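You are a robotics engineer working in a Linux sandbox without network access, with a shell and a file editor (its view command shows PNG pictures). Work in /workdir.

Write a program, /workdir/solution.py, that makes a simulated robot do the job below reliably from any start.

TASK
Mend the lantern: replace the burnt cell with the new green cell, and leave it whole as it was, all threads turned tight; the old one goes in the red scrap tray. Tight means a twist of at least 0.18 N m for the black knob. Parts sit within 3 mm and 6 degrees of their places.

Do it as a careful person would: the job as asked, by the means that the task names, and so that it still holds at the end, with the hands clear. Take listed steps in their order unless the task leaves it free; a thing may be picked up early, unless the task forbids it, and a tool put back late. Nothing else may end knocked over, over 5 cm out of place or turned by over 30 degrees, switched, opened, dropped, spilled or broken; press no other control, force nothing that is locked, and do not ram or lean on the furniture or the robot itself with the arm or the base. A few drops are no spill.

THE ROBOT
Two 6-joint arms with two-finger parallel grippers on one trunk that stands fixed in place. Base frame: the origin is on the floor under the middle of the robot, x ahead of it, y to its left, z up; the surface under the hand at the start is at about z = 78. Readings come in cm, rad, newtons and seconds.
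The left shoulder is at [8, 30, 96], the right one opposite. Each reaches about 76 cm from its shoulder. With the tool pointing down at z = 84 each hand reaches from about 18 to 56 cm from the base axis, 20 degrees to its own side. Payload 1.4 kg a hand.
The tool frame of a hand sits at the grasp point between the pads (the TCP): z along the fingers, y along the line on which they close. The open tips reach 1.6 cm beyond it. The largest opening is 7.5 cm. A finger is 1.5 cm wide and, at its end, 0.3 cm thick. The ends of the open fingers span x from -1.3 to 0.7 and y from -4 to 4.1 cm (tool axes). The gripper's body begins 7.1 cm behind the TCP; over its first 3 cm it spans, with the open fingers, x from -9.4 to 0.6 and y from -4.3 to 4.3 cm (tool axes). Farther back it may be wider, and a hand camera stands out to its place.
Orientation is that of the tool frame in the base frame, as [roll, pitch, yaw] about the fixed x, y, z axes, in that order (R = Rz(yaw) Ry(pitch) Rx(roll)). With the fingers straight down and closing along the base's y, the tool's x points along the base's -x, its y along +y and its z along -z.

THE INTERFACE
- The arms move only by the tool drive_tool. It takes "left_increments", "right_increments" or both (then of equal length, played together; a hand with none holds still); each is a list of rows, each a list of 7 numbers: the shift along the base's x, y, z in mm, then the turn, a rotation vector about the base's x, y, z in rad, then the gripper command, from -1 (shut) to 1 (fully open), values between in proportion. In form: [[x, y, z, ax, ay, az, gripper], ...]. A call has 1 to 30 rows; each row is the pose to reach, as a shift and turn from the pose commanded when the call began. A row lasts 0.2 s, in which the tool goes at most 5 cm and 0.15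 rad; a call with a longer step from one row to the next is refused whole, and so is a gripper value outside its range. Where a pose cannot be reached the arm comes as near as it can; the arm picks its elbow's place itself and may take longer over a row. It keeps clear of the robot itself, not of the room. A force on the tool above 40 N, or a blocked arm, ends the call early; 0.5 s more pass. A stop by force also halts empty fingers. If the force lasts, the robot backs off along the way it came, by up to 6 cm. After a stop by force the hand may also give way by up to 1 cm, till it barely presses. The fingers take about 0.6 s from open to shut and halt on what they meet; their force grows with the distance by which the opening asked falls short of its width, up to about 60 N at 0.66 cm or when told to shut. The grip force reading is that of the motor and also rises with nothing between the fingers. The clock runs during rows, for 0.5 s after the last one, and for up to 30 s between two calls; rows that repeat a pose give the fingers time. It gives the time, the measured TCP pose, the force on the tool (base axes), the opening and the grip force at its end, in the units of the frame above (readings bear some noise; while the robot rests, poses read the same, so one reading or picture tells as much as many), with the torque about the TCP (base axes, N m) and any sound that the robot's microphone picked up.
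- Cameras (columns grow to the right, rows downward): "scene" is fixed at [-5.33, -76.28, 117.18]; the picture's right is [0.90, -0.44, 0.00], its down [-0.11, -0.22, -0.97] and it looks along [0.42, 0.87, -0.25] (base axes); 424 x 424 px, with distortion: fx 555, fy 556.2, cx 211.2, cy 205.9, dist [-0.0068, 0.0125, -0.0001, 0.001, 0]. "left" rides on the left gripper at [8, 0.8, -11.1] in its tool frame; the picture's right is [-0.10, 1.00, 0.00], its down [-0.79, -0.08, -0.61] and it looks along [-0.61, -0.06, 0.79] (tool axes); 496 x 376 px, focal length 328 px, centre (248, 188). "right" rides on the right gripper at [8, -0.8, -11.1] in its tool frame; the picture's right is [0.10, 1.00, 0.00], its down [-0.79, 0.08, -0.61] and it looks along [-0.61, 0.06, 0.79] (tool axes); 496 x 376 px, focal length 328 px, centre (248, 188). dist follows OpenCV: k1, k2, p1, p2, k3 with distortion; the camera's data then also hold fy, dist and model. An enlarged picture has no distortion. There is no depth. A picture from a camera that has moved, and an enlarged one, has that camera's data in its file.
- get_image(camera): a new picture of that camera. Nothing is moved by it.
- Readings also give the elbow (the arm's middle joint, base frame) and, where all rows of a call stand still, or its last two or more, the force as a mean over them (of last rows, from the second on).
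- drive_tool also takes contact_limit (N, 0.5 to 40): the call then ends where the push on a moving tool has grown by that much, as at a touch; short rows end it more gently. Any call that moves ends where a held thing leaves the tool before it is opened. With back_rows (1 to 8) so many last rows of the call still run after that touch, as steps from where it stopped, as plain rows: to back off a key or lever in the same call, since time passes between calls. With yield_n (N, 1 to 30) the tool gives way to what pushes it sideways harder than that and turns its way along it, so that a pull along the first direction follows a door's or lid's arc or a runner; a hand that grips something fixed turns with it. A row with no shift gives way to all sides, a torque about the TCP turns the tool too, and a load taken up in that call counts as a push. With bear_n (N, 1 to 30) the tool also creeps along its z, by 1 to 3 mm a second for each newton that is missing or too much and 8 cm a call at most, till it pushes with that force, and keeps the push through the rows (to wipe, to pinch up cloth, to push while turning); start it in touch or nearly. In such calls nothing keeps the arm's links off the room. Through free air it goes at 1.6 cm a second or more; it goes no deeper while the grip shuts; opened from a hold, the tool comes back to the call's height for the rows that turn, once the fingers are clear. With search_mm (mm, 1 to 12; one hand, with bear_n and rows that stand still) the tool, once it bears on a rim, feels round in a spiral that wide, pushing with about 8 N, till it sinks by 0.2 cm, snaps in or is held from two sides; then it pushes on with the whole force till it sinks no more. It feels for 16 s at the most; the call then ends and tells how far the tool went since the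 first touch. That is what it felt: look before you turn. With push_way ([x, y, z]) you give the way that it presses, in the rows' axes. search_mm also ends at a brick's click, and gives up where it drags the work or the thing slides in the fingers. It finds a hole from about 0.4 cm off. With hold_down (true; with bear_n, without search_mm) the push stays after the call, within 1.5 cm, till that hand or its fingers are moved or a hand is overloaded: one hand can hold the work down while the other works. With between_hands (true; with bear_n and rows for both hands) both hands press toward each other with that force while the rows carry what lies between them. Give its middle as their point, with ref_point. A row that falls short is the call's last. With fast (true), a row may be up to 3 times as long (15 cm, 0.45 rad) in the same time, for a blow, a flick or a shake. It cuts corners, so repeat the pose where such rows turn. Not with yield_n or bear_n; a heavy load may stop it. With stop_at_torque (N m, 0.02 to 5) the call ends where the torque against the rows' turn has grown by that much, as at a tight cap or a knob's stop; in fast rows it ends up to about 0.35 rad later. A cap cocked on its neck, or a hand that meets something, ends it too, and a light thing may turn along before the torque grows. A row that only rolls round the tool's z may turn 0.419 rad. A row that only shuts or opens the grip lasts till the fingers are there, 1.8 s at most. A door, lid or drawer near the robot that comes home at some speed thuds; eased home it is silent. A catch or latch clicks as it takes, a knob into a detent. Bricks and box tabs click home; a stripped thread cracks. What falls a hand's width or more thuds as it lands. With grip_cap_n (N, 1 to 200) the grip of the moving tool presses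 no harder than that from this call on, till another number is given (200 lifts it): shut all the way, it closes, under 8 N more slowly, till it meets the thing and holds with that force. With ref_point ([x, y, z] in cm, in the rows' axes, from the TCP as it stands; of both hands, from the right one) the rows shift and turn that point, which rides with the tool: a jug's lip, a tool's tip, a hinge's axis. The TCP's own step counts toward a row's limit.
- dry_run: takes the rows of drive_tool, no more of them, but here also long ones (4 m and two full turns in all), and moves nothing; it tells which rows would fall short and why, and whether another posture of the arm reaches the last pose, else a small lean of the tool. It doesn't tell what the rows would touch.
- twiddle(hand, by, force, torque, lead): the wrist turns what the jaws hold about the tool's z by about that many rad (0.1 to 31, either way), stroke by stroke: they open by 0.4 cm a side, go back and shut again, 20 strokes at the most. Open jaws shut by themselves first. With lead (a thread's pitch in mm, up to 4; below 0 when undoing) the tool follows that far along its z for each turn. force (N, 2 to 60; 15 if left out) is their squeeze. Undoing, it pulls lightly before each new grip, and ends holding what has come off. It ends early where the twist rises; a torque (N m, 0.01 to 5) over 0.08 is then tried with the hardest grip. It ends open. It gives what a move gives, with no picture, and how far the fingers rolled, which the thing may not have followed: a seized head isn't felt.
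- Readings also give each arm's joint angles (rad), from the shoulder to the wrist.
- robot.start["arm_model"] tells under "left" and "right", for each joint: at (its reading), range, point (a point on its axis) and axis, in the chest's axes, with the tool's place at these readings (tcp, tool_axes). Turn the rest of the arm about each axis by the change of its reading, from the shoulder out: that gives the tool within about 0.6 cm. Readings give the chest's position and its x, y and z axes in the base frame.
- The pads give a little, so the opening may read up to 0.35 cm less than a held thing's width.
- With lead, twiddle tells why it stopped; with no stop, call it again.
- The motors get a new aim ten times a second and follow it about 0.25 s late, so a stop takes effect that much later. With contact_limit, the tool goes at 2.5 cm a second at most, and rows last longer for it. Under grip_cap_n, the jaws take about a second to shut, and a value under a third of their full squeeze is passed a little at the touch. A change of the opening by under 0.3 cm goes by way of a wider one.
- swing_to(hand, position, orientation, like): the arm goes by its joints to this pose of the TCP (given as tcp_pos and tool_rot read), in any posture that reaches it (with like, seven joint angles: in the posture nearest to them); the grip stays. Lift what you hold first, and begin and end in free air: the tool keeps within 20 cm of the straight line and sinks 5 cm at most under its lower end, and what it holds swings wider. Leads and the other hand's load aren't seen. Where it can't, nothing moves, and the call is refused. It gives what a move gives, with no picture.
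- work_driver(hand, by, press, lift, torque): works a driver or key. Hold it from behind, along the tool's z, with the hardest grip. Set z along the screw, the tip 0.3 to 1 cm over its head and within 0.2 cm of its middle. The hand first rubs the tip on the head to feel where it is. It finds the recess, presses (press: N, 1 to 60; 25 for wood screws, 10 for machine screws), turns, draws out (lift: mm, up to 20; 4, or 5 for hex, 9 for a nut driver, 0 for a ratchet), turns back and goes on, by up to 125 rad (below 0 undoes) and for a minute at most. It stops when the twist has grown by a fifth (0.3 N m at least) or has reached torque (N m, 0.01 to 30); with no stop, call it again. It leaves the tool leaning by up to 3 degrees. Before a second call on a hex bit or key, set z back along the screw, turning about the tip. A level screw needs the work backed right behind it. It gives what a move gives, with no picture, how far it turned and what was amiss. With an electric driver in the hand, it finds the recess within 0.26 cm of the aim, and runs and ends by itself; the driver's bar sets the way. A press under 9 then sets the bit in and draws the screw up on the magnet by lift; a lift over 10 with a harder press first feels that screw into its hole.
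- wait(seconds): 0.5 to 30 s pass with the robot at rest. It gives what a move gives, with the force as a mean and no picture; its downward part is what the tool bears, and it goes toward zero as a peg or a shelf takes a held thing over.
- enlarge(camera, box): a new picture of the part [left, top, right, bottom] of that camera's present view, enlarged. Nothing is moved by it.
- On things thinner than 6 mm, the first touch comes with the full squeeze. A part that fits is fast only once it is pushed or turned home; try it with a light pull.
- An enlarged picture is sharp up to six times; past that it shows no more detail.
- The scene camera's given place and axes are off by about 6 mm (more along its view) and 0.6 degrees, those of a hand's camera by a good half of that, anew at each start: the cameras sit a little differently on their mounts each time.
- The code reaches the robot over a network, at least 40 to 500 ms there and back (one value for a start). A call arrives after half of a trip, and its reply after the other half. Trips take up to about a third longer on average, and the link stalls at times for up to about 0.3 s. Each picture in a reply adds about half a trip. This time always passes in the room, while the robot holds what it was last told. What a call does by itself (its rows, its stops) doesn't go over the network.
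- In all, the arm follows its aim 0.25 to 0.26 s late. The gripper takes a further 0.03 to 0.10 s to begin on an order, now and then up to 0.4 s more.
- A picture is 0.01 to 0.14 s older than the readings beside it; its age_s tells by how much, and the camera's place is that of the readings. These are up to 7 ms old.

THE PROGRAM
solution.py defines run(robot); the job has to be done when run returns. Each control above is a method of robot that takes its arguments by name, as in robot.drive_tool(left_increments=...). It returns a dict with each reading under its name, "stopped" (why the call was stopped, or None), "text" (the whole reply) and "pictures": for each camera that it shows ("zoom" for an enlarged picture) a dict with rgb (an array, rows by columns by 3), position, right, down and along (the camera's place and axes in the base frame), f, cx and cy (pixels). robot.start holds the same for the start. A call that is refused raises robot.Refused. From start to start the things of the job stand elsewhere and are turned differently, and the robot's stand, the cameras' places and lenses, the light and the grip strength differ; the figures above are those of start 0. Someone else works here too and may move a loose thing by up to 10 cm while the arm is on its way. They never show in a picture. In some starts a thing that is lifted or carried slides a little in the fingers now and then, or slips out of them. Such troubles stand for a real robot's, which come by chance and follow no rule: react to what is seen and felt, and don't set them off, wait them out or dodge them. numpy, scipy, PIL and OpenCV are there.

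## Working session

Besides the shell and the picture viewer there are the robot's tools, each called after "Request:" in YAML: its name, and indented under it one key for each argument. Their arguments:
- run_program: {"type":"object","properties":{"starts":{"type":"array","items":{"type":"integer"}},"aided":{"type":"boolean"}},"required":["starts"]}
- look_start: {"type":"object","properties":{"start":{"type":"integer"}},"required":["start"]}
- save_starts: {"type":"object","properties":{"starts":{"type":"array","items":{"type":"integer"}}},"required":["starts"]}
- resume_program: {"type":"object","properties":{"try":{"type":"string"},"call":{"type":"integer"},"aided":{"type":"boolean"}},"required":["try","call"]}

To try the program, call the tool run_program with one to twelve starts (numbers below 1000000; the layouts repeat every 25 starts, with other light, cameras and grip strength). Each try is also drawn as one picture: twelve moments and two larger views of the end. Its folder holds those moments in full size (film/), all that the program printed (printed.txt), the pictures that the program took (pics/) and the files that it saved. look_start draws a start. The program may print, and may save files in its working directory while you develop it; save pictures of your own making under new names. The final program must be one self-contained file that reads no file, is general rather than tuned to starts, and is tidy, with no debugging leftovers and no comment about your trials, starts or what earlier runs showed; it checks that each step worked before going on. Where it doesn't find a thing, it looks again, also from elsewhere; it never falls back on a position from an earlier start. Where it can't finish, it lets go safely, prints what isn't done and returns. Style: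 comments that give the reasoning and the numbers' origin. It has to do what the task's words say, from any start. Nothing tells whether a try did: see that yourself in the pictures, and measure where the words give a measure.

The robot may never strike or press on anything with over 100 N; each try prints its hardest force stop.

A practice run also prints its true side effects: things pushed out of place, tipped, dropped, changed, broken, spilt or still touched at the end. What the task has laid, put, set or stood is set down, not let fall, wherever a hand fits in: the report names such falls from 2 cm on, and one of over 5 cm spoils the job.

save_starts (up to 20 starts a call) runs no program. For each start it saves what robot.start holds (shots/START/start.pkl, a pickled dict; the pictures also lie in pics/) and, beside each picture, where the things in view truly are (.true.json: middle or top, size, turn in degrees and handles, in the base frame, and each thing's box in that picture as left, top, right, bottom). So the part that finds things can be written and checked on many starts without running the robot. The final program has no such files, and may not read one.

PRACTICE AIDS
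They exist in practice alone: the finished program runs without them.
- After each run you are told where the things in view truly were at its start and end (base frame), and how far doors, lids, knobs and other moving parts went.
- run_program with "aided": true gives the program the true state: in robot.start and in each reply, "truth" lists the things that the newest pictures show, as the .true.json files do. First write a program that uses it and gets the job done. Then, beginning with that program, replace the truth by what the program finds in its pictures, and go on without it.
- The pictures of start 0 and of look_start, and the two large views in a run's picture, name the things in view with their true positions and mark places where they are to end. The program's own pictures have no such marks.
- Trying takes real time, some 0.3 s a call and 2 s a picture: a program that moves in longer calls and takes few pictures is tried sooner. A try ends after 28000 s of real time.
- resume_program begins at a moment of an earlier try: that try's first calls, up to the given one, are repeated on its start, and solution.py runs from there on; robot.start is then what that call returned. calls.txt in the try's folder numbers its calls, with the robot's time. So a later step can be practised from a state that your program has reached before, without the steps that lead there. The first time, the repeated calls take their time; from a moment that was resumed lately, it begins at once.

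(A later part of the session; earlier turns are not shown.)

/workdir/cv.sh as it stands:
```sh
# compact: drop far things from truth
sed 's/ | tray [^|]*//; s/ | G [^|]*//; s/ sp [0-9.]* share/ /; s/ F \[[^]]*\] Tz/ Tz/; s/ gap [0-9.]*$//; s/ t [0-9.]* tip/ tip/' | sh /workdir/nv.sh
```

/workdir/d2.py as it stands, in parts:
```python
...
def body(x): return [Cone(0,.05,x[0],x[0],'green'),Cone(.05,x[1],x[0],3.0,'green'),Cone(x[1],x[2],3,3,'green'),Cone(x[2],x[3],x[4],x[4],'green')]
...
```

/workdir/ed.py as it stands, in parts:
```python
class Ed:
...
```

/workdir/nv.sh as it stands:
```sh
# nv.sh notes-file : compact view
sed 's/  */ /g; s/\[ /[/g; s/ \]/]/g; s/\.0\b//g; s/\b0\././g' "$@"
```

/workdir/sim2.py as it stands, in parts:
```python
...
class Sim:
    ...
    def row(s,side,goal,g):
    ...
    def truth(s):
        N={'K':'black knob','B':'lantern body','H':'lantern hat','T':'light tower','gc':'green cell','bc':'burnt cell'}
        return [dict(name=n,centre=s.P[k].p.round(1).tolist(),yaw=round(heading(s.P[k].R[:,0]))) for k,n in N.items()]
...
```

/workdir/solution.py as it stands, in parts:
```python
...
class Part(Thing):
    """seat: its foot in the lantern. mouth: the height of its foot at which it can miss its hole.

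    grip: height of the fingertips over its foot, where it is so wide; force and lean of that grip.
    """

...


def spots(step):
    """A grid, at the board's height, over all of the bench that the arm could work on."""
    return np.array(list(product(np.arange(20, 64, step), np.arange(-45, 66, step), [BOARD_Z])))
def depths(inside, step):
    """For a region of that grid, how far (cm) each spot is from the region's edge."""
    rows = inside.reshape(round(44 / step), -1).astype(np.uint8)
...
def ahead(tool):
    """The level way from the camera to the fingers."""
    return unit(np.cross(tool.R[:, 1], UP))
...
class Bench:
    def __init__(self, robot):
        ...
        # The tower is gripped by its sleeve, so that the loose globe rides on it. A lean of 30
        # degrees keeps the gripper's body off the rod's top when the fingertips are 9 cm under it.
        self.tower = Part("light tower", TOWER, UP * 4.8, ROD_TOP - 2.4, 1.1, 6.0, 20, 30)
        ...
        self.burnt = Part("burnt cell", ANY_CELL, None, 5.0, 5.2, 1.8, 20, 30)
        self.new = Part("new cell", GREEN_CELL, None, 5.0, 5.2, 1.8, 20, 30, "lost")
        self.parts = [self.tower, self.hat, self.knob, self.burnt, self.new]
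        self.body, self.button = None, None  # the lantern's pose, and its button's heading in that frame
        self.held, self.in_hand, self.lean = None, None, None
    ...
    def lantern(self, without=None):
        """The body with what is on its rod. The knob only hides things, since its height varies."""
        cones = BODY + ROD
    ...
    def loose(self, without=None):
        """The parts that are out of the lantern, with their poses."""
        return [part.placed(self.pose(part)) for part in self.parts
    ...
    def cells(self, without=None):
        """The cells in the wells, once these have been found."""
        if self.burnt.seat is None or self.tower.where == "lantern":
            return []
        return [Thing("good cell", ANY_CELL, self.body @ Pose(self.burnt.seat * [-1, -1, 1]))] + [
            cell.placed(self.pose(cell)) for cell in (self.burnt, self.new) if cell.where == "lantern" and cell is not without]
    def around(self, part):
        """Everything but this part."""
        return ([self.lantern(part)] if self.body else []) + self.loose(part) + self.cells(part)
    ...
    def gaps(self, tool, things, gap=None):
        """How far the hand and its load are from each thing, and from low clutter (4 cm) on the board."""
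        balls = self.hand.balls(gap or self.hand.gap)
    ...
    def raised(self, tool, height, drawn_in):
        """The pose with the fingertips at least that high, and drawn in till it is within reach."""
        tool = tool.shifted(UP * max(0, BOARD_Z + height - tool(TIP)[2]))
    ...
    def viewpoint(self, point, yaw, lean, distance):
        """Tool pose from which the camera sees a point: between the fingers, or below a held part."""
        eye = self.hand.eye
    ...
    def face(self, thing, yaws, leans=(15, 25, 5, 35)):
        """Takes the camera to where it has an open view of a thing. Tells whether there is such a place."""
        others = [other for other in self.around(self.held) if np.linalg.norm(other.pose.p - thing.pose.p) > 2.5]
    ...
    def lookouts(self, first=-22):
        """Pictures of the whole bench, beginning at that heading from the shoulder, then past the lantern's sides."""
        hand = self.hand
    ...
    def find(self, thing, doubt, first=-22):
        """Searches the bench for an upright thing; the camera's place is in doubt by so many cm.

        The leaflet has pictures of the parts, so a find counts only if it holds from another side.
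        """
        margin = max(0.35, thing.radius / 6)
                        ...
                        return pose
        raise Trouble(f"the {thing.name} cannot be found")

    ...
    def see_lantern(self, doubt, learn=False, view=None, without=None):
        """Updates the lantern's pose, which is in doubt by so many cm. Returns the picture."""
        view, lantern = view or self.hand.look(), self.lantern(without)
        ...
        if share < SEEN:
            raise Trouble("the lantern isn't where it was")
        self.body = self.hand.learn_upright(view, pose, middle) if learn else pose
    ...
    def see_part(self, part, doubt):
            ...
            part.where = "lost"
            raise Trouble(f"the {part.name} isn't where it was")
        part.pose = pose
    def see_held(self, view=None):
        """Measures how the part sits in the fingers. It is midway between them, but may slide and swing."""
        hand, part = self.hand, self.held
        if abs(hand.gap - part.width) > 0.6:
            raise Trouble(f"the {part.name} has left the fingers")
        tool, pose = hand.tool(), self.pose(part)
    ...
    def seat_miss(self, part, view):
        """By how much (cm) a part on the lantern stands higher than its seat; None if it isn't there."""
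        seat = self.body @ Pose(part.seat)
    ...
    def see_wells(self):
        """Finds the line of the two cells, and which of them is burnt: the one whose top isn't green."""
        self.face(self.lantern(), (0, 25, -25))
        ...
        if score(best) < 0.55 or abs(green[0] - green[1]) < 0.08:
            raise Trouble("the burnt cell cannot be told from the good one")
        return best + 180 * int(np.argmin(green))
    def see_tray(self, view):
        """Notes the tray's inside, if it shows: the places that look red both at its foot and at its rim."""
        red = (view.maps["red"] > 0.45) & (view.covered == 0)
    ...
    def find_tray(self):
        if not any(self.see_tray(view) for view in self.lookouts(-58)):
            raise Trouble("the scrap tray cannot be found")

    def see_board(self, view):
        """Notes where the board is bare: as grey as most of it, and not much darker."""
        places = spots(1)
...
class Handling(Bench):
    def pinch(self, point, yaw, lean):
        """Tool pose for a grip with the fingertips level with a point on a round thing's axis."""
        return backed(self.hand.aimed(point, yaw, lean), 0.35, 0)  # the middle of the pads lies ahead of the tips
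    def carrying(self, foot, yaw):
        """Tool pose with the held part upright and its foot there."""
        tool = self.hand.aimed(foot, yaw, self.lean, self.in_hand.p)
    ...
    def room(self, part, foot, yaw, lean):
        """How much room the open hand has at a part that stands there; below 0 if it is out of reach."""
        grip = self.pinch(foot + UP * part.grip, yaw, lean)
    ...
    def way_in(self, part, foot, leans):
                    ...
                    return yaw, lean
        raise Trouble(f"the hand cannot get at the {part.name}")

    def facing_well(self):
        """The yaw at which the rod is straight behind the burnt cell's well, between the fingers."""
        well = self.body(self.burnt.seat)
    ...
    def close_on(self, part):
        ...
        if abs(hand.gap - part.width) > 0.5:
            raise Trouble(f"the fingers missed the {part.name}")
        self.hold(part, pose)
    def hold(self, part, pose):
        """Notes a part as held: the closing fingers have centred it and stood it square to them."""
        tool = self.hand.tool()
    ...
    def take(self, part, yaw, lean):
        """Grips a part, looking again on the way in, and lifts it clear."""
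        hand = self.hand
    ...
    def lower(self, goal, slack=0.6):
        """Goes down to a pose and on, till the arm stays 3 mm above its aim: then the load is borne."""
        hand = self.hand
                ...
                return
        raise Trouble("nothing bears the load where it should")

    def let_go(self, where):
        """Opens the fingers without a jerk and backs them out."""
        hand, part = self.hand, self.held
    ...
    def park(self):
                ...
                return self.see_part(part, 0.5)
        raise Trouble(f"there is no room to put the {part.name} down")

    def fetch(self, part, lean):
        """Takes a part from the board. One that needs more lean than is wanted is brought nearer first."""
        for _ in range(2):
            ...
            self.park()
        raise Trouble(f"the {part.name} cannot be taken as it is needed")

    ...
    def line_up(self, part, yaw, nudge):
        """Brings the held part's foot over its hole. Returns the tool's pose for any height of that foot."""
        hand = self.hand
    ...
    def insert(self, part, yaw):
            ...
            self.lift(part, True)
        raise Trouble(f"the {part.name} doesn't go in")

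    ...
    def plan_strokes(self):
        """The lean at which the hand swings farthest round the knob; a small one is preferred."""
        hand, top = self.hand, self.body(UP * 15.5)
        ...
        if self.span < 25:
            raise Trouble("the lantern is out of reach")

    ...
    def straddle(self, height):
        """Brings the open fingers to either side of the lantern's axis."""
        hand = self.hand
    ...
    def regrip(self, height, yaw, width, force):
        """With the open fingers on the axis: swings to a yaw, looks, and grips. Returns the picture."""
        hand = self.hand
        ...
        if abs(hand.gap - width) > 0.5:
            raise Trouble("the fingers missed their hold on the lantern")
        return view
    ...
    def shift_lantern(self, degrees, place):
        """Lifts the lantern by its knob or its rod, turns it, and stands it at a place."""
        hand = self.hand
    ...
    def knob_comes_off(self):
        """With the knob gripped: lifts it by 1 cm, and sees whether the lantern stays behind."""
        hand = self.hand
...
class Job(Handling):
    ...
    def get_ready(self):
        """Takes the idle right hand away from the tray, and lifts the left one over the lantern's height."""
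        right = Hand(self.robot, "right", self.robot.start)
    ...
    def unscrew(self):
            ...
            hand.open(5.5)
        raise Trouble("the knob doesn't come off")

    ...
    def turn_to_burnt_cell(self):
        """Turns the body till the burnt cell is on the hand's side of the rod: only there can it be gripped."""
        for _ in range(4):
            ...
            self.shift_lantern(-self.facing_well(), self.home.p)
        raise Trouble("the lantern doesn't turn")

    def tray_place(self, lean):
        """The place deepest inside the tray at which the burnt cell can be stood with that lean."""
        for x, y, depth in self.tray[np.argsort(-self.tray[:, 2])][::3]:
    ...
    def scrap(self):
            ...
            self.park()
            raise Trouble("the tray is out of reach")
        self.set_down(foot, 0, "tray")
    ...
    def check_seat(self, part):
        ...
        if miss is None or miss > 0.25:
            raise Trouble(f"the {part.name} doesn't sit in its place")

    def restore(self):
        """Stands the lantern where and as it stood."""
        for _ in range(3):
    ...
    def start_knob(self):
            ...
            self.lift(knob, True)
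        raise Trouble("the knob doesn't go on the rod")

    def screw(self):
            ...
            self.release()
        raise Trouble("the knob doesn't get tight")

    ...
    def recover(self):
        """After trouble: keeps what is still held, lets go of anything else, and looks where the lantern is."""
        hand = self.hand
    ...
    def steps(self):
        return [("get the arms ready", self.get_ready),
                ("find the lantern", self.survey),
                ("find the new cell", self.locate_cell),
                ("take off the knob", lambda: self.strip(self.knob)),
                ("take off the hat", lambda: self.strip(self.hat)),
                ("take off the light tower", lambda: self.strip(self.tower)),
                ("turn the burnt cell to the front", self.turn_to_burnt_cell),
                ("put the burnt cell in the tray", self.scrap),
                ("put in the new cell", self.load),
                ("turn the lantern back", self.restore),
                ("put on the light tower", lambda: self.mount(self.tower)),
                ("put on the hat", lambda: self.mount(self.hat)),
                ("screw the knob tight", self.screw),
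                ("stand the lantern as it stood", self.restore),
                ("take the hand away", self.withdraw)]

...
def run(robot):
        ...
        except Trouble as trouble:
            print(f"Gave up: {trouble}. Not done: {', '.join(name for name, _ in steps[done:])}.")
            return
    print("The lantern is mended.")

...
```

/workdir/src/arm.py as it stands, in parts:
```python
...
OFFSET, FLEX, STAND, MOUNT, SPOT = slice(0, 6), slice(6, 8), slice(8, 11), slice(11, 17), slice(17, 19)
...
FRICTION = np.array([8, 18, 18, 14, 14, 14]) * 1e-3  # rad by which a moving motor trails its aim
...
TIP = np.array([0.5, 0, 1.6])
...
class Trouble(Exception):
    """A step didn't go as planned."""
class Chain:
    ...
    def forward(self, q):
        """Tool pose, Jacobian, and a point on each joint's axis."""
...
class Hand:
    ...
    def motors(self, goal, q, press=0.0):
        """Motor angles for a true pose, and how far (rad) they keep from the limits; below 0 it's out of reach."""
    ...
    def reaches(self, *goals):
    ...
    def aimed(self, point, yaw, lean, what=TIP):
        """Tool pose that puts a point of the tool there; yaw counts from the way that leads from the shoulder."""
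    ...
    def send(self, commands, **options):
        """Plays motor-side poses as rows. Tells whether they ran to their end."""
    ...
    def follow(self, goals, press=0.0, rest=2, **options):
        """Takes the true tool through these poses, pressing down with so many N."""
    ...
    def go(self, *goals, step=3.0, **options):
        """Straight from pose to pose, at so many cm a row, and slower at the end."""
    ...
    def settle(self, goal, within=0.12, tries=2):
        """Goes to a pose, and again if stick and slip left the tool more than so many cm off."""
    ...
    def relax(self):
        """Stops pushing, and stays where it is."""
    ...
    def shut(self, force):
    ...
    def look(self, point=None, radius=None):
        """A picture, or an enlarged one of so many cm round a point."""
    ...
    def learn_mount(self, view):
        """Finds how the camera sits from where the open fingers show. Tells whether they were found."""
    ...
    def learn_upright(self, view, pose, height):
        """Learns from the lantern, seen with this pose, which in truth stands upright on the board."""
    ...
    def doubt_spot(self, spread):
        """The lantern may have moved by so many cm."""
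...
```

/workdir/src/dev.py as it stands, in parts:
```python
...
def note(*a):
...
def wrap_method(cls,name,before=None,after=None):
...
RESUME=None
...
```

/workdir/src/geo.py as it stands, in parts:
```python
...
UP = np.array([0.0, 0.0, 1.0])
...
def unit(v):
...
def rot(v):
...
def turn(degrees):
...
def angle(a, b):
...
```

View /workdir/runs/016_start1/film.png

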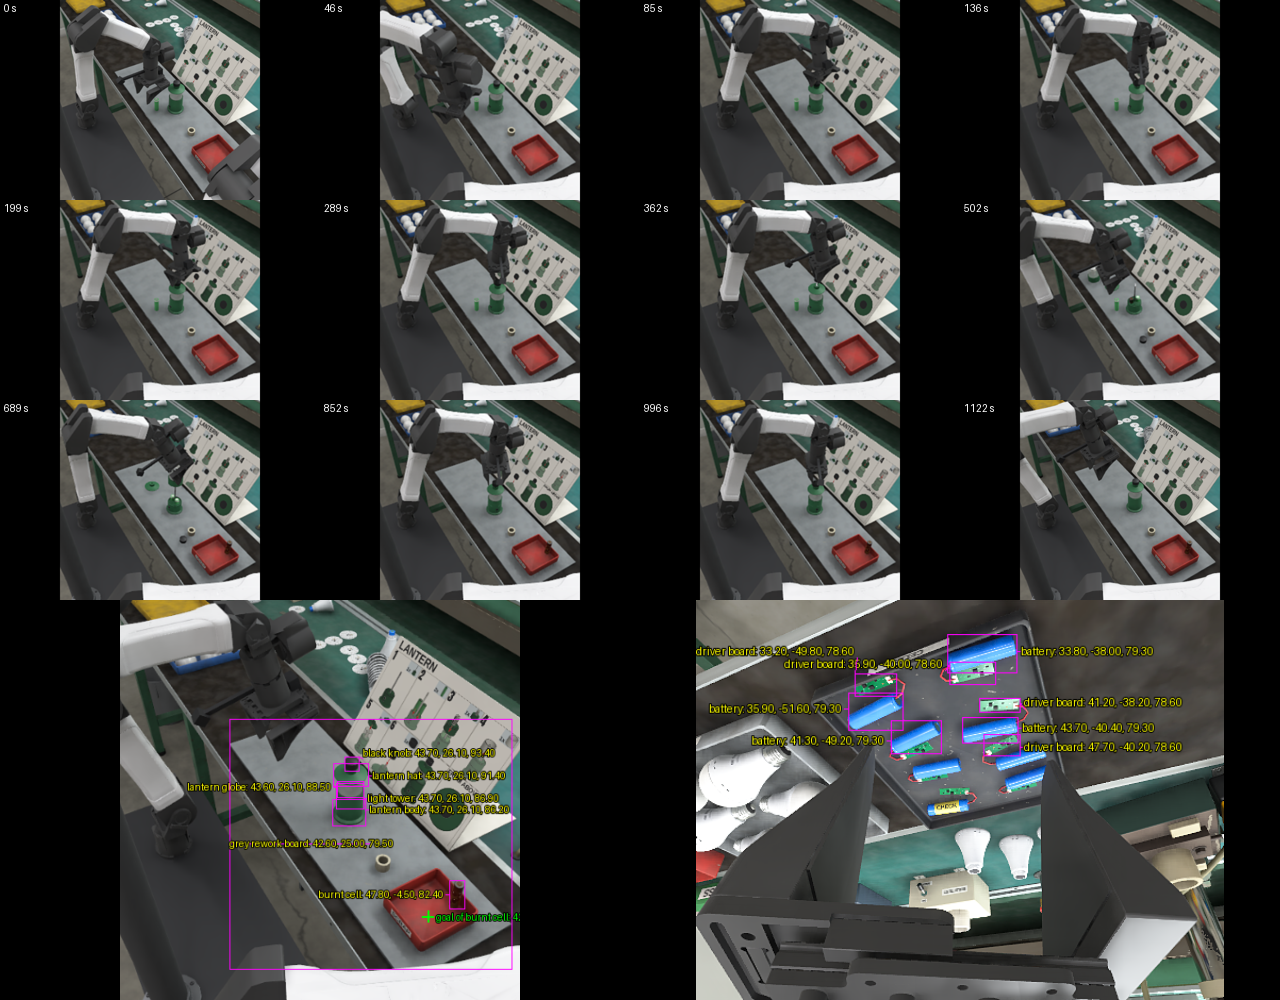

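```bash
cd /workdir; for s in 1 3 10; do grep '= rel' runs/016_start$s/notes.txt | sed -n '1p;$p' | sed 's/.*|| //' | sh nv.sh; grep -B3 'STEP 12' runs/016_start$s/notes.txt | grep '= rel' | sed 's/.*|| //' | sh nv.sh;  done; python3 - <<'E'
from util import *
L=looks('runs/016_start3')
print([ (n,f.split('/')[-1]) for n,(f,e) in L.items() if 172<n<200 or 412<n<445])
E
```

```text
gc 36 28.6 82 y102 | T 43.5 25 86.9 y-90 | G 43.5 25 88.5 y-90 | H 43.5 25 91.4 y-90 | K 43.5 25 93.4 y-90 | B 43.5 25 86.2 y-90
gc 42.3 26.1 82.5 y100 | T 43.7 26.1 86.9 y175 | G 43.6 26.1 88.5 y174 | H 43.7 26.1 91.4 y180 | K 43.7 26.1 93.4 y146 | bc 47.8 -4.5 82.4 y143 | B 43.7 26.1 86.2 y-180
gc 43.2 23.7 82.5 y-163 | T 43.1 25.1 86.9 y-88 | G 43 25.1 88.5 y-89 | H 43.1 25.1 91.4 y-84 | K 36.6 8.5 79.6 y-102 | B 43.1 25.1 86.2 y-83
gc 41.2 13.2 82 y-117 | T 38.5 20 86.9 y-90 | G 38.5 20 88.5 y-90 | H 38.5 20 91.4 y-90 | K 38.5 20 93.4 y-90 | B 38.5 20 86.2 y-90
gc 39.3 20.4 82.5 y-17 | T 38.6 21.7 86.9 y-62 | G 38.6 21.7 88.5 y-62 | H 38.6 21.7 91.4 y-62 | K 38.6 21.7 93.4 y-79 | bc 36.9 -5 82.4 y134 | B 38.6 21.7 86.2 y-59
gc 38.4 18.6 82.5 y-39 | T 38.2 20.1 86.9 y-85 | G 38.2 20.1 88.5 y-85 | H 38.2 20.1 91.4 y-85 | K 41.3 38.3 79.6 y-33 | bc 36.9 -5 82.4 y134 | B 38.2 20.1 86.2 y-81
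gc 51.5 23.1 82 y165 | T 43.5 25 86.9 y-90 | G 43.5 25 88.5 y-90 | H 43.5 25 91.4 y-90 | K 43.5 25 93.4 y-90 | B 43.5 25 86.2 y-90
gc 44.2 25.7 82.5 y-76 | T 42.8 25.9 86.9 y-3 | G 42.8 25.9 88.5 y-3 | H 42.8 25.9 91.4 y-8 | K 42.8 25.9 93.4 y-48 | B 42.8 25.9 86.2 y-8
gc 43.3 23.8 82.5 y-151 | T 43.2 25.3 86.9 y-78 | G 43.2 25.3 88.5 y-78 | H 43.2 25.2 91.4 y-82 | K 36.7 8 79.6 y-116 | B 43.2 25.2 86.2 y-82
[(173, '207_left.png'), (176, '210_left.png'), (178, '212_left.png'), (184, '219_zoom.png'), (186, '221_zoom.png'), (192, '227_left.png'), (194, '229_left.png'), (195, '230_zoom.png'), (198, '234_left.png'), (413, '460_left.png'), (416, '463_left.png'), (418, '465_left.png'), (423, '470_zoom.png'), (425, '472_zoom.png'), (426, '473_left.png'), (428, '475_left.png'), (430, '477_left.png'), (434, '481_left.png'), (440, '488_left.png'), (443, '491_left.png')]
```

```bash
cd /workdir; python3 mont.py m.png 3 1.2 runs/016_start3/pics/219_zoom.png runs/016_start3/pics/230_zoom.png runs/016_start3/pics/227_left.png runs/016_start3/pics/472_zoom.png runs/016_start3/pics/475_left.png runs/016_start3/pics/488_left.png
```

```text
(no output)
```

View /workdir/m.png

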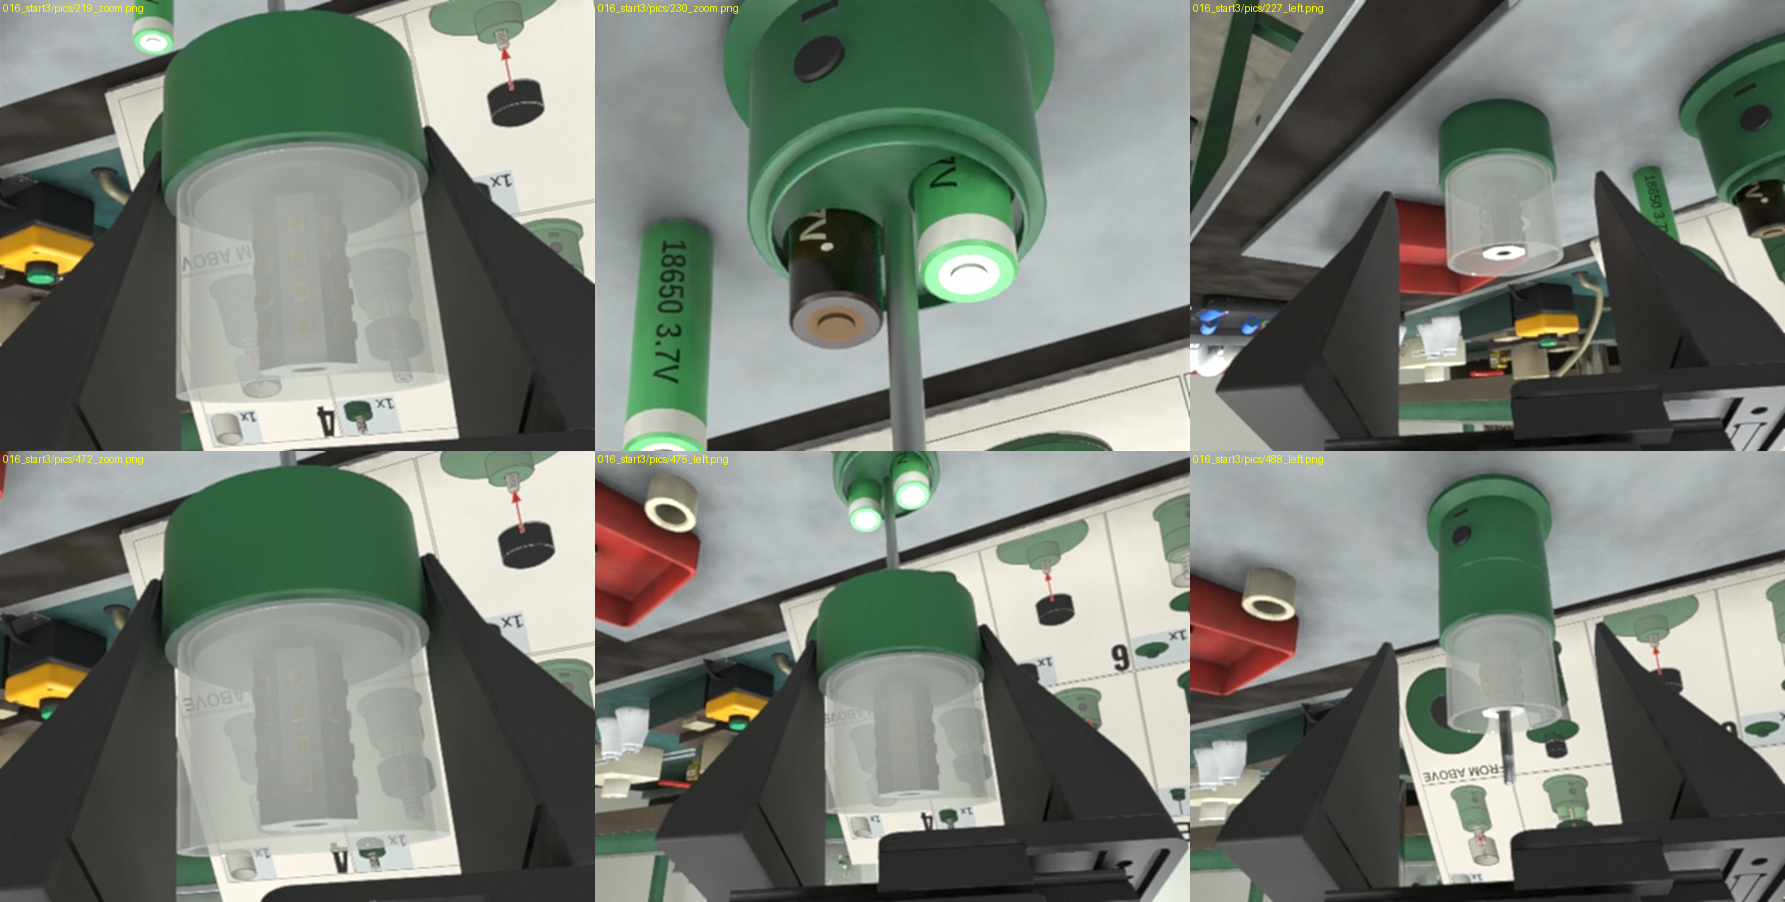

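```bash
cd /workdir; for s in 0 5 19; do echo == $s;  awk '/STEP 3/,/STEP 4/' runs/016_start$s/notes.txt | grep -E 'P (18|27) |^   = r|<|fit .* lantern sp 0.3' | sed 's/ tip \[[^]]*\]//; s/ F \[/ F[/; s/T [0-9][^|]*|//; s/G [0-9][^|]*|//; s/H [0-9][^|]*|//; s/| tray [^|]*//; s/gc [^|]*|//g; s/bc [^|]*|//; s/ gap.*//; s/= rel *head [-0-9]* ||//; s/ t [0-9.]* / /' | sh nv.sh | cut -c1-100 > /tmp/x; head -9 /tmp/x ; echo ...; tail -22 /tmp/x; done
```

```text
== 0
 K 43.5 15 93.4 y-90 | B 43.5 15 86.2 y-90
 K 43.5 15 93.4 y-90 | B 43.5 15 86.2 y-90 
 mv 36 err [.09 -.04 -.71] [-.2 .4 -.2] P 27 F[3. -1. 22.] Tz 0
 mv 38 err [-.22 -. -.86] [-.6 1.6 .] P 27 F[-2. 3. 21.] Tz -.1
 K 43.3 15.1 93.5 y110 | B 43.3 15.1 86.2 y-87 
 mv 46 err [.02 .18 -.68] [-. .4 -.1] P 18 F[-3. 1. 8.] Tz -.01
 mv 48 err [-.15 -.01 -.84] [-.3 1.2 .1] P 18 F[-2. 4. 13.] Tz -.11
 K 43.2 15 93.5 y-49 | B 43.2 15 86.2 y-85 
 mv 56 err [.03 .05 -.77] [-.1 .6 -.] P 18 F[. 1. 8.] Tz -.07
...
 K 42.9 15.1 93.7 y-166 | B 42.9 15.1 86.2 y-81 
 mv 86 err [.08 .06 -.5] [-.2 .4 -.1] P 18 F[5. -2. 14.] Tz .1
 mv 88 err [.14 -.09 -.69] [.3 1. -.3] P 18 F[-2. 2. 13.] Tz -.12
 K 42.8 15.2 93.8 y34 | B 42.8 15.2 86.2 y-79 
 mv 95 err [.07 .09 -.72] [-.1 .4 -.1] P 18 F[2. -. 9.] Tz -.04
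 mv 97 err [.15 -.1 -.92] [.7 1. -.1] P 18 F[1. 3. 13.] Tz -.11
 K 42.5 15 93.8 y-125 | B 42.5 15 86.2 y-76 
 mv 105 err [.14 .09 -.58] [-.3 .4 .] P 18 F[-1. -1. 9.] Tz .06
 mv 107 err [.12 -.15 -.79] [.7 .7 .] P 18 F[-. 3. 12.] Tz -.11
 K 42.4 15.1 93.9 y76 | B 42.4 15.1 86.2 y-74 
 mv 113 err [.11 .09 -.43] [-.2 .2 -.3] P 18 F[4. -2. 17.] Tz -.01
 mv 115 err [.05 -.14 -.55] [.2 .7 -.1] P 18 F[-2. 3. 13.] Tz -.11
 K 42.3 15.2 93.9 y-84 | B 42.3 15.2 86.2 y-72 
 mv 123 err [.04 .06 -.38] [-.2 .1 -.1] P 18 F[4. -1. 16.] Tz -.01
 mv 125 err [.08 -.11 -.48] [.1 .4 -.3] P 18 F[-1. 2. 15.] Tz -.08
 K 42.2 15.2 94 y116 | B 42.2 15.2 86.2 y-71 
 mv 133 err [.12 .01 -.48] [-.3 .1 -.2] P 18 F[6. -1. 16.] Tz 0
 mv 135 err [.09 -.02 -.55] [.6 1. -.2] P 18 F[-2. 2. 15.] Tz -.13
 fit 138 lantern sp .3 share .98 foot [38.92 14.76 .12] tilt [-.3 -.1] moved [.09 .25 .12]
 fit 138 lantern sp .3 share .98 foot [38.91 14.75 .13] tilt [-.3 -.1] moved [.09 .24 -.76]
 < knob_comes_off True rise .60
 K 44.7 32.5 79.6 y-116 | B 42.1 15.3 86.2 y-69
== 5
 K 48.5 5 93.4 y-90 | B 48.5 5 86.2 y-90 
 K 48.5 5 93.4 y-90 | B 48.5 5 86.2 y-90 
 mv 48 err [.36 .18 -.57] [-1. .3 -.5] P 27 F[4. -2. 30.] Tz -.01
 mv 49 err [.03 -.4 -.56] [. .5 -.3] P 27 F[-1. 2. 25.] Tz -.09
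 K 48.5 5.1 93.5 y30 | B 48.5 5.1 86.2 y-89 
 mv 57 err [.31 .23 -.01] [-1. -.6 -.4] P 18 F[-1. . 20.] Tz .06
 mv 58 err [.33 -.38 .15] [-.2 -.9 -.6] P 18 F[. 1. 19.] Tz -.15
 K 48.6 5.2 93.5 y150 
 mv 66 err [.12 .27 -.01] [-.3 -.2 -.1] P 18 F[-. 1. 18.] Tz -.02
...
 K 48.5 5.6 93.9 y-92 
 mv 168 err [.4 .25 .24] [-1.2 -.4 -.3] P 18 F[4. -. 18.] Tz -.07
 mv 169 err [.11 -.51 .16] [-.7 -.6 -.8] P 18 F[-2. 2. 16.] Tz -.12
 K 48.4 5.6 94 y27 
 mv 177 err [.44 .28 -.02] [-1. -.5 -.3] P 18 F[-3. 2. 17.] Tz .01
 mv 178 err [.15 -.58 .02] [-.9 -.5 -.3] P 18 F[-3. 3. 16.] Tz -.09
 fit 181 lantern sp .3 share .77 foot [46.39 5.91 .23] tilt [.6 -.8] moved [-.36 .31 .21]
 fit 181 lantern sp .3 share .79 foot [46.37 5.89 .26] tilt [.6 -.7] moved [-.38 .3 -.66]
 < knob_comes_off False rise .57
 K 47.6 6.2 94 y147 
 mv 188 err [.22 .32 .02] [-.8 -.4 -.2] P 18 F[-6. 3. 15.] Tz .05
 mv 189 err [-.04 -.55 .05] [-1. -. -.4] P 18 F[-3. 2. 16.] Tz -.09
 fit 192 lantern sp .3 share .79 foot [45.82 6.27 .34] tilt [.2 -.2] moved [-.14 .14 .37]
 fit 192 lantern sp .3 share .78 foot [45.83 6.27 .36] tilt [.1 -.3] moved [-.15 .14 -.51]
 < knob_comes_off False rise .60
 K 47.1 6.6 94 y-93 
 mv 199 err [.4 .27 -.02] [-1. -.5 -.2] P 18 F[-. . 18.] Tz 0
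 mv 200 err [.03 -.6 -.01] [-.8 -.4 -.3] P 18 F[-4. 3. 15.] Tz -.12
 fit 203 lantern sp .3 share .80 foot [45.67 6.34 .02] tilt [-.2 .1] moved [.2 -.17 .1]
 fit 203 lantern sp .3 share .80 foot [45.65 6.33 .03] tilt [-.1 .1] moved [.18 -.18 -.79]
 < knob_comes_off True rise .60
 K 44 24.1 79.6 y-14 | B 47.1 6.6 86.2 y-84 
== 19
 K 48.5 15 93.4 y-90 | B 48.5 15 86.2 y-90 
 K 48.5 15 93.4 y-90 | B 48.5 15 86.2 y-90 
 mv 37 err [.25 -.3 -.72] [-.4 1.2 -.2] P 27 F[-. -1. 20.] Tz -.01
 mv 38 err [.35 .4 -1.01] [.6 1.6 .6] P 27 F[-2. 4. 23.] Tz -.07
 K 48.5 15 93.5 y50 | B 48.5 15 86.2 y-89 
 mv 44 err [.17 -.16 -.42] [-.3 1. -.2] P 18 F[-5. . 16.] Tz -.04
 mv 45 err [.26 .26 -.43] [1. 1. -.3] P 18 F[-2. 3. 16.] Tz -.11
 K 48.5 15 93.5 y-169 | B 48.5 15 86.2 y-88 
 mv 51 err [.08 -.16 -.35] [-.4 .6 -.3] P 18 F[4. -1. 16.] Tz -.05
...
 K 48.3 15.1 93.9 y13 | B 48.3 15.1 86.2 y-83 
 mv 118 err [.1 -.22 -.41] [-.5 .5 -.] P 18 F[5. -1. 16.] Tz -.03
 mv 119 err [.21 .14 -.42] [.5 .9 -.2] P 18 F[-3. 4. 16.] Tz -.07
 K 48.3 15.1 93.9 y153 | B 48.3 15.1 86.2 y-82 
 mv 126 err [.05 -.19 -.33] [-.2 .8 -.2] P 18 F[-. -1. 12.] Tz .07
 mv 127 err [.12 .16 -.39] [.1 1.4 .] P 18 F[-3. 3. 16.] Tz -.05
 K 48.3 15.1 93.9 y-68 | B 48.3 15.1 86.2 y-82 
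 mv 133 err [.09 -.19 -.5] [-.4 .7 -.3] P 18 F[5. -1. 16.] Tz -.04
 mv 134 err [.25 .1 -.48] [.4 1. .4] P 18 F[-2. 4. 16.] Tz -.08
 K 48.3 15.2 94 y73 | B 48.3 15.2 86.2 y-81 
 mv 140 err [.15 -.07 -.29] [-.5 .5 -.5] P 18 F[4. -2. 16.] Tz -.05
 mv 141 err [.31 .11 -.38] [.6 .7 -.1] P 18 F[-2. 4. 16.] Tz -.06
 fit 144 lantern sp .3 share .81 foot [47. 14.51 .57] tilt [.6 .4] moved [-.74 -.03 .59]
 fit 144 lantern sp .3 share .84 foot [46.97 14.49 .59] tilt [.7 .4] moved [-.75 -.05 -.3]
 < knob_comes_off False rise .58
 K 47.2 14.8 94 y-148 | B 47.2 14.8 86.2 y-81 
 mv 151 err [.15 -.08 -.58] [-.3 .3 -.5] P 18 F[-3. 1. 9.] Tz -.07
 mv 152 err [.29 .15 -.66] [.7 .8 .3] P 18 F[-3. 4. 14.] Tz -.08
 fit 155 lantern sp .3 share .82 foot [46.81 14.44 .1] tilt [.1 .1] moved [.03 .21 .1]
 fit 155 lantern sp .3 share .83 foot [46.79 14.43 .11] tilt [.2 .1] moved [.01 .19 -.79]
 < knob_comes_off True rise .60
 K 44 32.1 79.6 y-53 | B 47.2 14.8 86.2 y-81
```

```bash
cd /workdir; cp -r src src_016; python3 - <<'E'
from ed import Ed
r=Ed('parts')
r('''GREEN_CELL = [Cone(0.03, 5.5, 0.9, 0.9, "green"), Cone(5.5, 6.1, 0.9, 0.9, None), Cone(6.1, 6.35, 0.9, 0.9, "green")]
ANY_CELL = [Cone(0.03, 6.35, 0.9, 0.9, "any")]
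''','''# A cell's can, the silver band and the rim above it, and the ring and button of its terminal.
GREEN_CELL = [Cone(z0, z1, r, r, "green", True) for z0, z1, r in
              ((0.03, 5.63, 0.92), (5.63, 6.25, 0.92), (6.25, 6.37, 0.9), (6.37, 6.38, 0.58), (6.38, 6.48, 0.37))]
ANY_CELL = [Cone(0.03, 6.37, 0.92, 0.92, "any")]
''')
r('BUTTON = np.array([3.15, 0, 2.45])','BUTTON = np.array([3.05, 0, 2.95])')
r("PITCH = 0.1  # of the knob's thread, which is 6 turns long","PITCH, THREAD = 0.1, 6 * 360  # of the knob's thread (cm), and its length (degrees)")

r=Ed('vision')
r('"red": (r - np.maximum(g, b)) / light,','"red": (r - np.maximum(g, b) - np.abs(g - b)) / light,')

r=Ed('arm')
r('''        self.slack, self.press, self.jaws = np.zeros(6), 0.0, 1.0
''','''        self.slack, self.press, self.jaws, self.astray = np.zeros(6), 0.0, 1.0, False
''')
r('''    def reaches(self, *goals):
        return all(self.motors(goal, self.posture)[1] > 0.03 for goal in goals)
''','''    def reaches(self, *goals, spare=0.03):
        return all(self.motors(goal, self.posture)[1] > spare for goal in goals)
''')
r('"""Plays motor-side poses as rows. Tells whether they ran to their end."""','"""Plays motor-side poses as rows."""')
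r('''            self.command = self.read if self.reply["stopped"] else part[-1]
            if self.reply["stopped"]:
                return False
        return True
''','''            self.command = part[-1]
            if self.reply["stopped"]:
                self.command, self.astray = self.read, True
                raise Trouble(f"the arm was stopped: {self.reply['stopped']}")
''')
r('''        done = self.send(commands + commands[-1:] * rest, **options)
        if not done and "stop_at_torque" not in options:
            raise Trouble(f"the arm was stopped: {self.reply['stopped']}")
        if done and free:
''','''        self.send(commands + commands[-1:] * rest, **options)
        if free and not self.astray:
''')
r('''[-0.3 * FRICTION, 1.7 * FRICTION])
        return done
''','''[-0.3 * FRICTION, 1.7 * FRICTION])
''')
r("        return self.follow(rows, **options)\n","        self.follow(rows, **options)\n")
r('''    def open(self, gap):''','''    def find_command(self):
        """A stop leaves the commanded pose unknown by the joints' dead band. To and fro in free air tells it."""
        misses = []
        for way, drag in zip((-1, 1), self.drag):
            aim = self.q + 0.04 * way + drag
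            self.send([self.chain.forward(aim)[0]] * 4)
            misses.append(aim - drag - self.q)
        self.command, self.astray = self.chain.forward(aim - np.mean(misses, 0))[0], False

    def open(self, gap):''')
E
cat > src/job.py <<'E'
from arm import *

# ------------------------------------------------------------------------------------------------
# The bench: what stands where, how to find it, and how to get about between it all.
# ------------------------------------------------------------------------------------------------

SEEN = 0.55  # share of an outline that has to lie on edges; in the wrong place it is under 0.45
ROOM = 2.0  # cm to keep from things: the arm cuts corners by up to 1.5


class Part(Thing):
    """seat: its foot in the lantern. mouth: the height of its foot at which it can miss its hole.

    grip: height of the fingertips over its foot, where it is so wide; force and lean of that grip.
    """

    def __init__(self, name, cones, seat, mouth, grip, width, force, lean, where="lantern"):
        super().__init__(name, cones)
        self.seat, self.mouth, self.where = seat, mouth, where
        self.grip, self.width, self.force, self.lean = grip, width, force, lean

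    @property
    def clear(self):
        """The height of its foot from which on it is free of the lantern."""
        return self.mouth if self.seat[:2].any() else ROD_TOP

    @property
    def opening(self):
        return min(7.5, self.width + 2.5)


def spots(step):
    """A grid, at the board's height, over all of the bench that the arm could work on."""
    return np.array(list(product(np.arange(20, 64, step), np.arange(-45, 66, step), [BOARD_Z])))


def depths(inside, step):
    """For a region of that grid, how far (cm) each spot is from the region's edge."""
    rows = inside.reshape(round(44 / step), -1).astype(np.uint8)
    return step * cv2.distanceTransform(np.pad(rows, 1), cv2.DIST_L2, 5)[1:-1, 1:-1].ravel()


def upright(pose):
    return Pose(pose.p, turn(pose.yaw))


def ahead(tool):
    """The level way from the camera to the fingers."""
    return unit(np.cross(tool.R[:, 1], UP))


def backed(tool, back, up):
    return tool.shifted(UP * up - ahead(tool) * back)


def apart(a, b):
    """Level distance."""
    return np.linalg.norm((a - b)[..., :2], axis=-1)


class Bench:
    def __init__(self, robot):
        self.hand = Hand(robot, "left", robot.start)
        # The tower is gripped by its sleeve, so that the loose globe rides on it. A lean of 30
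        # degrees keeps the gripper's body off the rod's top when the fingertips are 9 cm under it.
        self.tower = Part("light tower", TOWER, UP * 4.8, ROD_TOP - 2.4, 1.1, 6.0, 20, 30)
        self.hat = Part("hat", HAT, UP * 11.5, ROD_TOP, 1.3, 2.4, 15, 25)
        self.knob = Part("knob", KNOB, UP * 13.8, ROD_TOP, 0.2, 2.8, 25, 25)
        self.burnt = Part("burnt cell", ANY_CELL, None, 5.0, 5.2, 1.8, 20, 30)
        self.new = Part("new cell", GREEN_CELL, None, 5.0, 5.2, 1.8, 20, 30, "lost")
        self.parts = [self.tower, self.hat, self.knob, self.burnt, self.new]
        self.body, self.button = None, None  # the lantern's pose, and its button's heading in that frame
        self.held, self.in_hand, self.lean = None, None, None
        self.undone = 0.0  # degrees by which the knob is unscrewed
        self.tray = None  # places (x, y, distance from its rim)
        self.bare = np.zeros(len(spots(1)), bool)

    # What is known

    def seat(self, part):
        """Where a part's foot is in the lantern's frame. The knob rises on its thread."""
        return part.seat + UP * PITCH * np.clip(self.undone, 0, THREAD) / 360 * (part is self.knob)

    def lantern(self, without=None):
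        """The body with what is on its rod. The knob only hides things, since its height varies."""
        cones = BODY + ROD
        for part in (self.tower, self.hat, self.knob):
            if part.where == "lantern" and part is not without:
                cones = cones + lifted(looking(KNOB, None) if part is self.knob else part.cones, self.seat(part)[2])
        return Thing("lantern", cones, self.body)

    def pose(self, part):
        if part is self.held:
            return self.hand.tool() @ self.in_hand
        return self.body @ Pose(self.seat(part)) if part.where == "lantern" else part.pose

    def loose(self, without=None):
        """The parts that are out of the lantern, with their poses."""
        return [part.placed(self.pose(part)) for part in self.parts
                if part is not without and part.where in ("board", "tray", "hand")]

    def cells(self, without=None):
        """The cells in the wells, once these have been found."""
        if self.burnt.seat is None or self.tower.where == "lantern":
            return []
        return [Thing("good cell", ANY_CELL, self.body @ Pose(self.burnt.seat * [-1, -1, 1]))] + [
            cell.placed(self.pose(cell)) for cell in (self.burnt, self.new) if cell.where == "lantern" and cell is not without]

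    def around(self, part):
        """Everything but this part."""
        return ([self.lantern(part)] if self.body else []) + self.loose(part) + self.cells(part)

    # Getting about

    def gaps(self, tool, things, gap=None):
        """How far the hand and its load are from each thing, and from low clutter (4 cm) on the board."""
        balls = self.hand.balls(gap or self.hand.gap)
        if self.held:
            r, top = self.held.radius, self.held.height
            rim = [self.in_hand(turn(a) @ [r, 0, z]) for a in range(0, 360, 45) for z in (0, top / 2, top)]
            balls = np.vstack([balls, np.c_[rim, np.zeros(len(rim))]])
        centres, radii = tool(balls[:, :3]), balls[:, 3]
        return np.array([np.min(thing.distance(centres) - radii) for thing in things]
                        + [np.min(centres[:, 2] - radii) - BOARD_Z - 4])

    def raised(self, tool, height, drawn_in):
        """The pose with the fingertips at least that high, and drawn in till it is within reach."""
        tool = tool.shifted(UP * max(0, BOARD_Z + height - tool(TIP)[2]))
        inward = unit((self.hand.shoulder - tool.p) * [1, 1, 0])
        for by in range(drawn_in, 25, 2):
            if self.hand.reaches(tool.shifted(inward * by)):
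                return tool.shifted(inward * by)
        return tool

    def plan(self, goal):
        """The lowest of some ways that keeps clear, and by how much; near its ends it only has to gain room."""
        here, things = self.hand.tool(), self.around(self.held)
        ends = [(end.p, self.gaps(end, things)) for end in (here, goal)]
        best = [goal], -np.inf
        for drawn_in, height in [(0, 0), *product((0, 8, 16), (9, 13, 17, 21, 24))]:
            way = [self.raised(end, height, drawn_in) for end in (here, goal) if height] + [goal]
            tools = line([here, *way], 1.5)
            spare = min(np.min(self.gaps(tool, things) - np.min(
                [np.minimum(gaps + 0.3 * np.linalg.norm(tool.p - p), ROOM) for p, gaps in ends], 0)) for tool in tools)
            if spare > best[1] and self.hand.reaches(*tools[2::3], spare=-1):
                best = way, spare
            if best[1] > -0.3:
                break
        return best

    def travel(self, goal):
        way, spare = self.plan(goal)
        if spare < -ROOM - 1:
            raise Trouble("there is no clear way for the hand")
        self.hand.go(*way, step=2.5 if self.held else 3.5)

    def viewpoint(self, point, yaw, lean, distance):
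        """Tool pose from which the camera sees a point: between the fingers, or below a held part."""
        eye = self.hand.eye
        return self.hand.aimed(point, yaw, lean, eye(distance * unit(np.array([0, -0.35 if self.held else 0, 1]))))

    def face(self, thing, yaws, leans=(15, 25, 5, 35)):
        """Takes the camera to where it has an open view of a thing. Tells whether there is such a place."""
        others = [other for other in self.around(self.held) if np.linalg.norm(other.pose.p - thing.pose.p) > 2.5]
        marks = thing.pose(np.outer([0.1, 0.5, 0.9], UP * thing.height))
        for distance, yaw, lean in product((28, 35, 43), yaws, [self.lean] if self.held else leans):
            tool = self.viewpoint(marks[1], yaw, lean, distance)
            if (self.gaps(tool, [thing, *others]).min() > ROOM and self.hand.reaches(tool)
                    and not any(other.hides(tool(self.hand.eye.p), marks).any() for other in others)):
                self.travel(tool)
                return True
        return False

    def lookouts(self, first=-22):
        """Pictures of the whole bench, beginning at that heading from the shoulder, then past the lantern's sides."""
        hand = self.hand
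        for radius, lean in ((22, 12), (32, 20)):
            for bearing in sorted((15, -22, -58), key=lambda b: abs(b - first)):
                self.travel(hand.aimed(at(hand.shoulder + turn(bearing) @ [radius, 0, 0], BOARD_Z + 23), 0, lean))
                yield hand.look()
            for yaw in (45, -45) if self.body else ():
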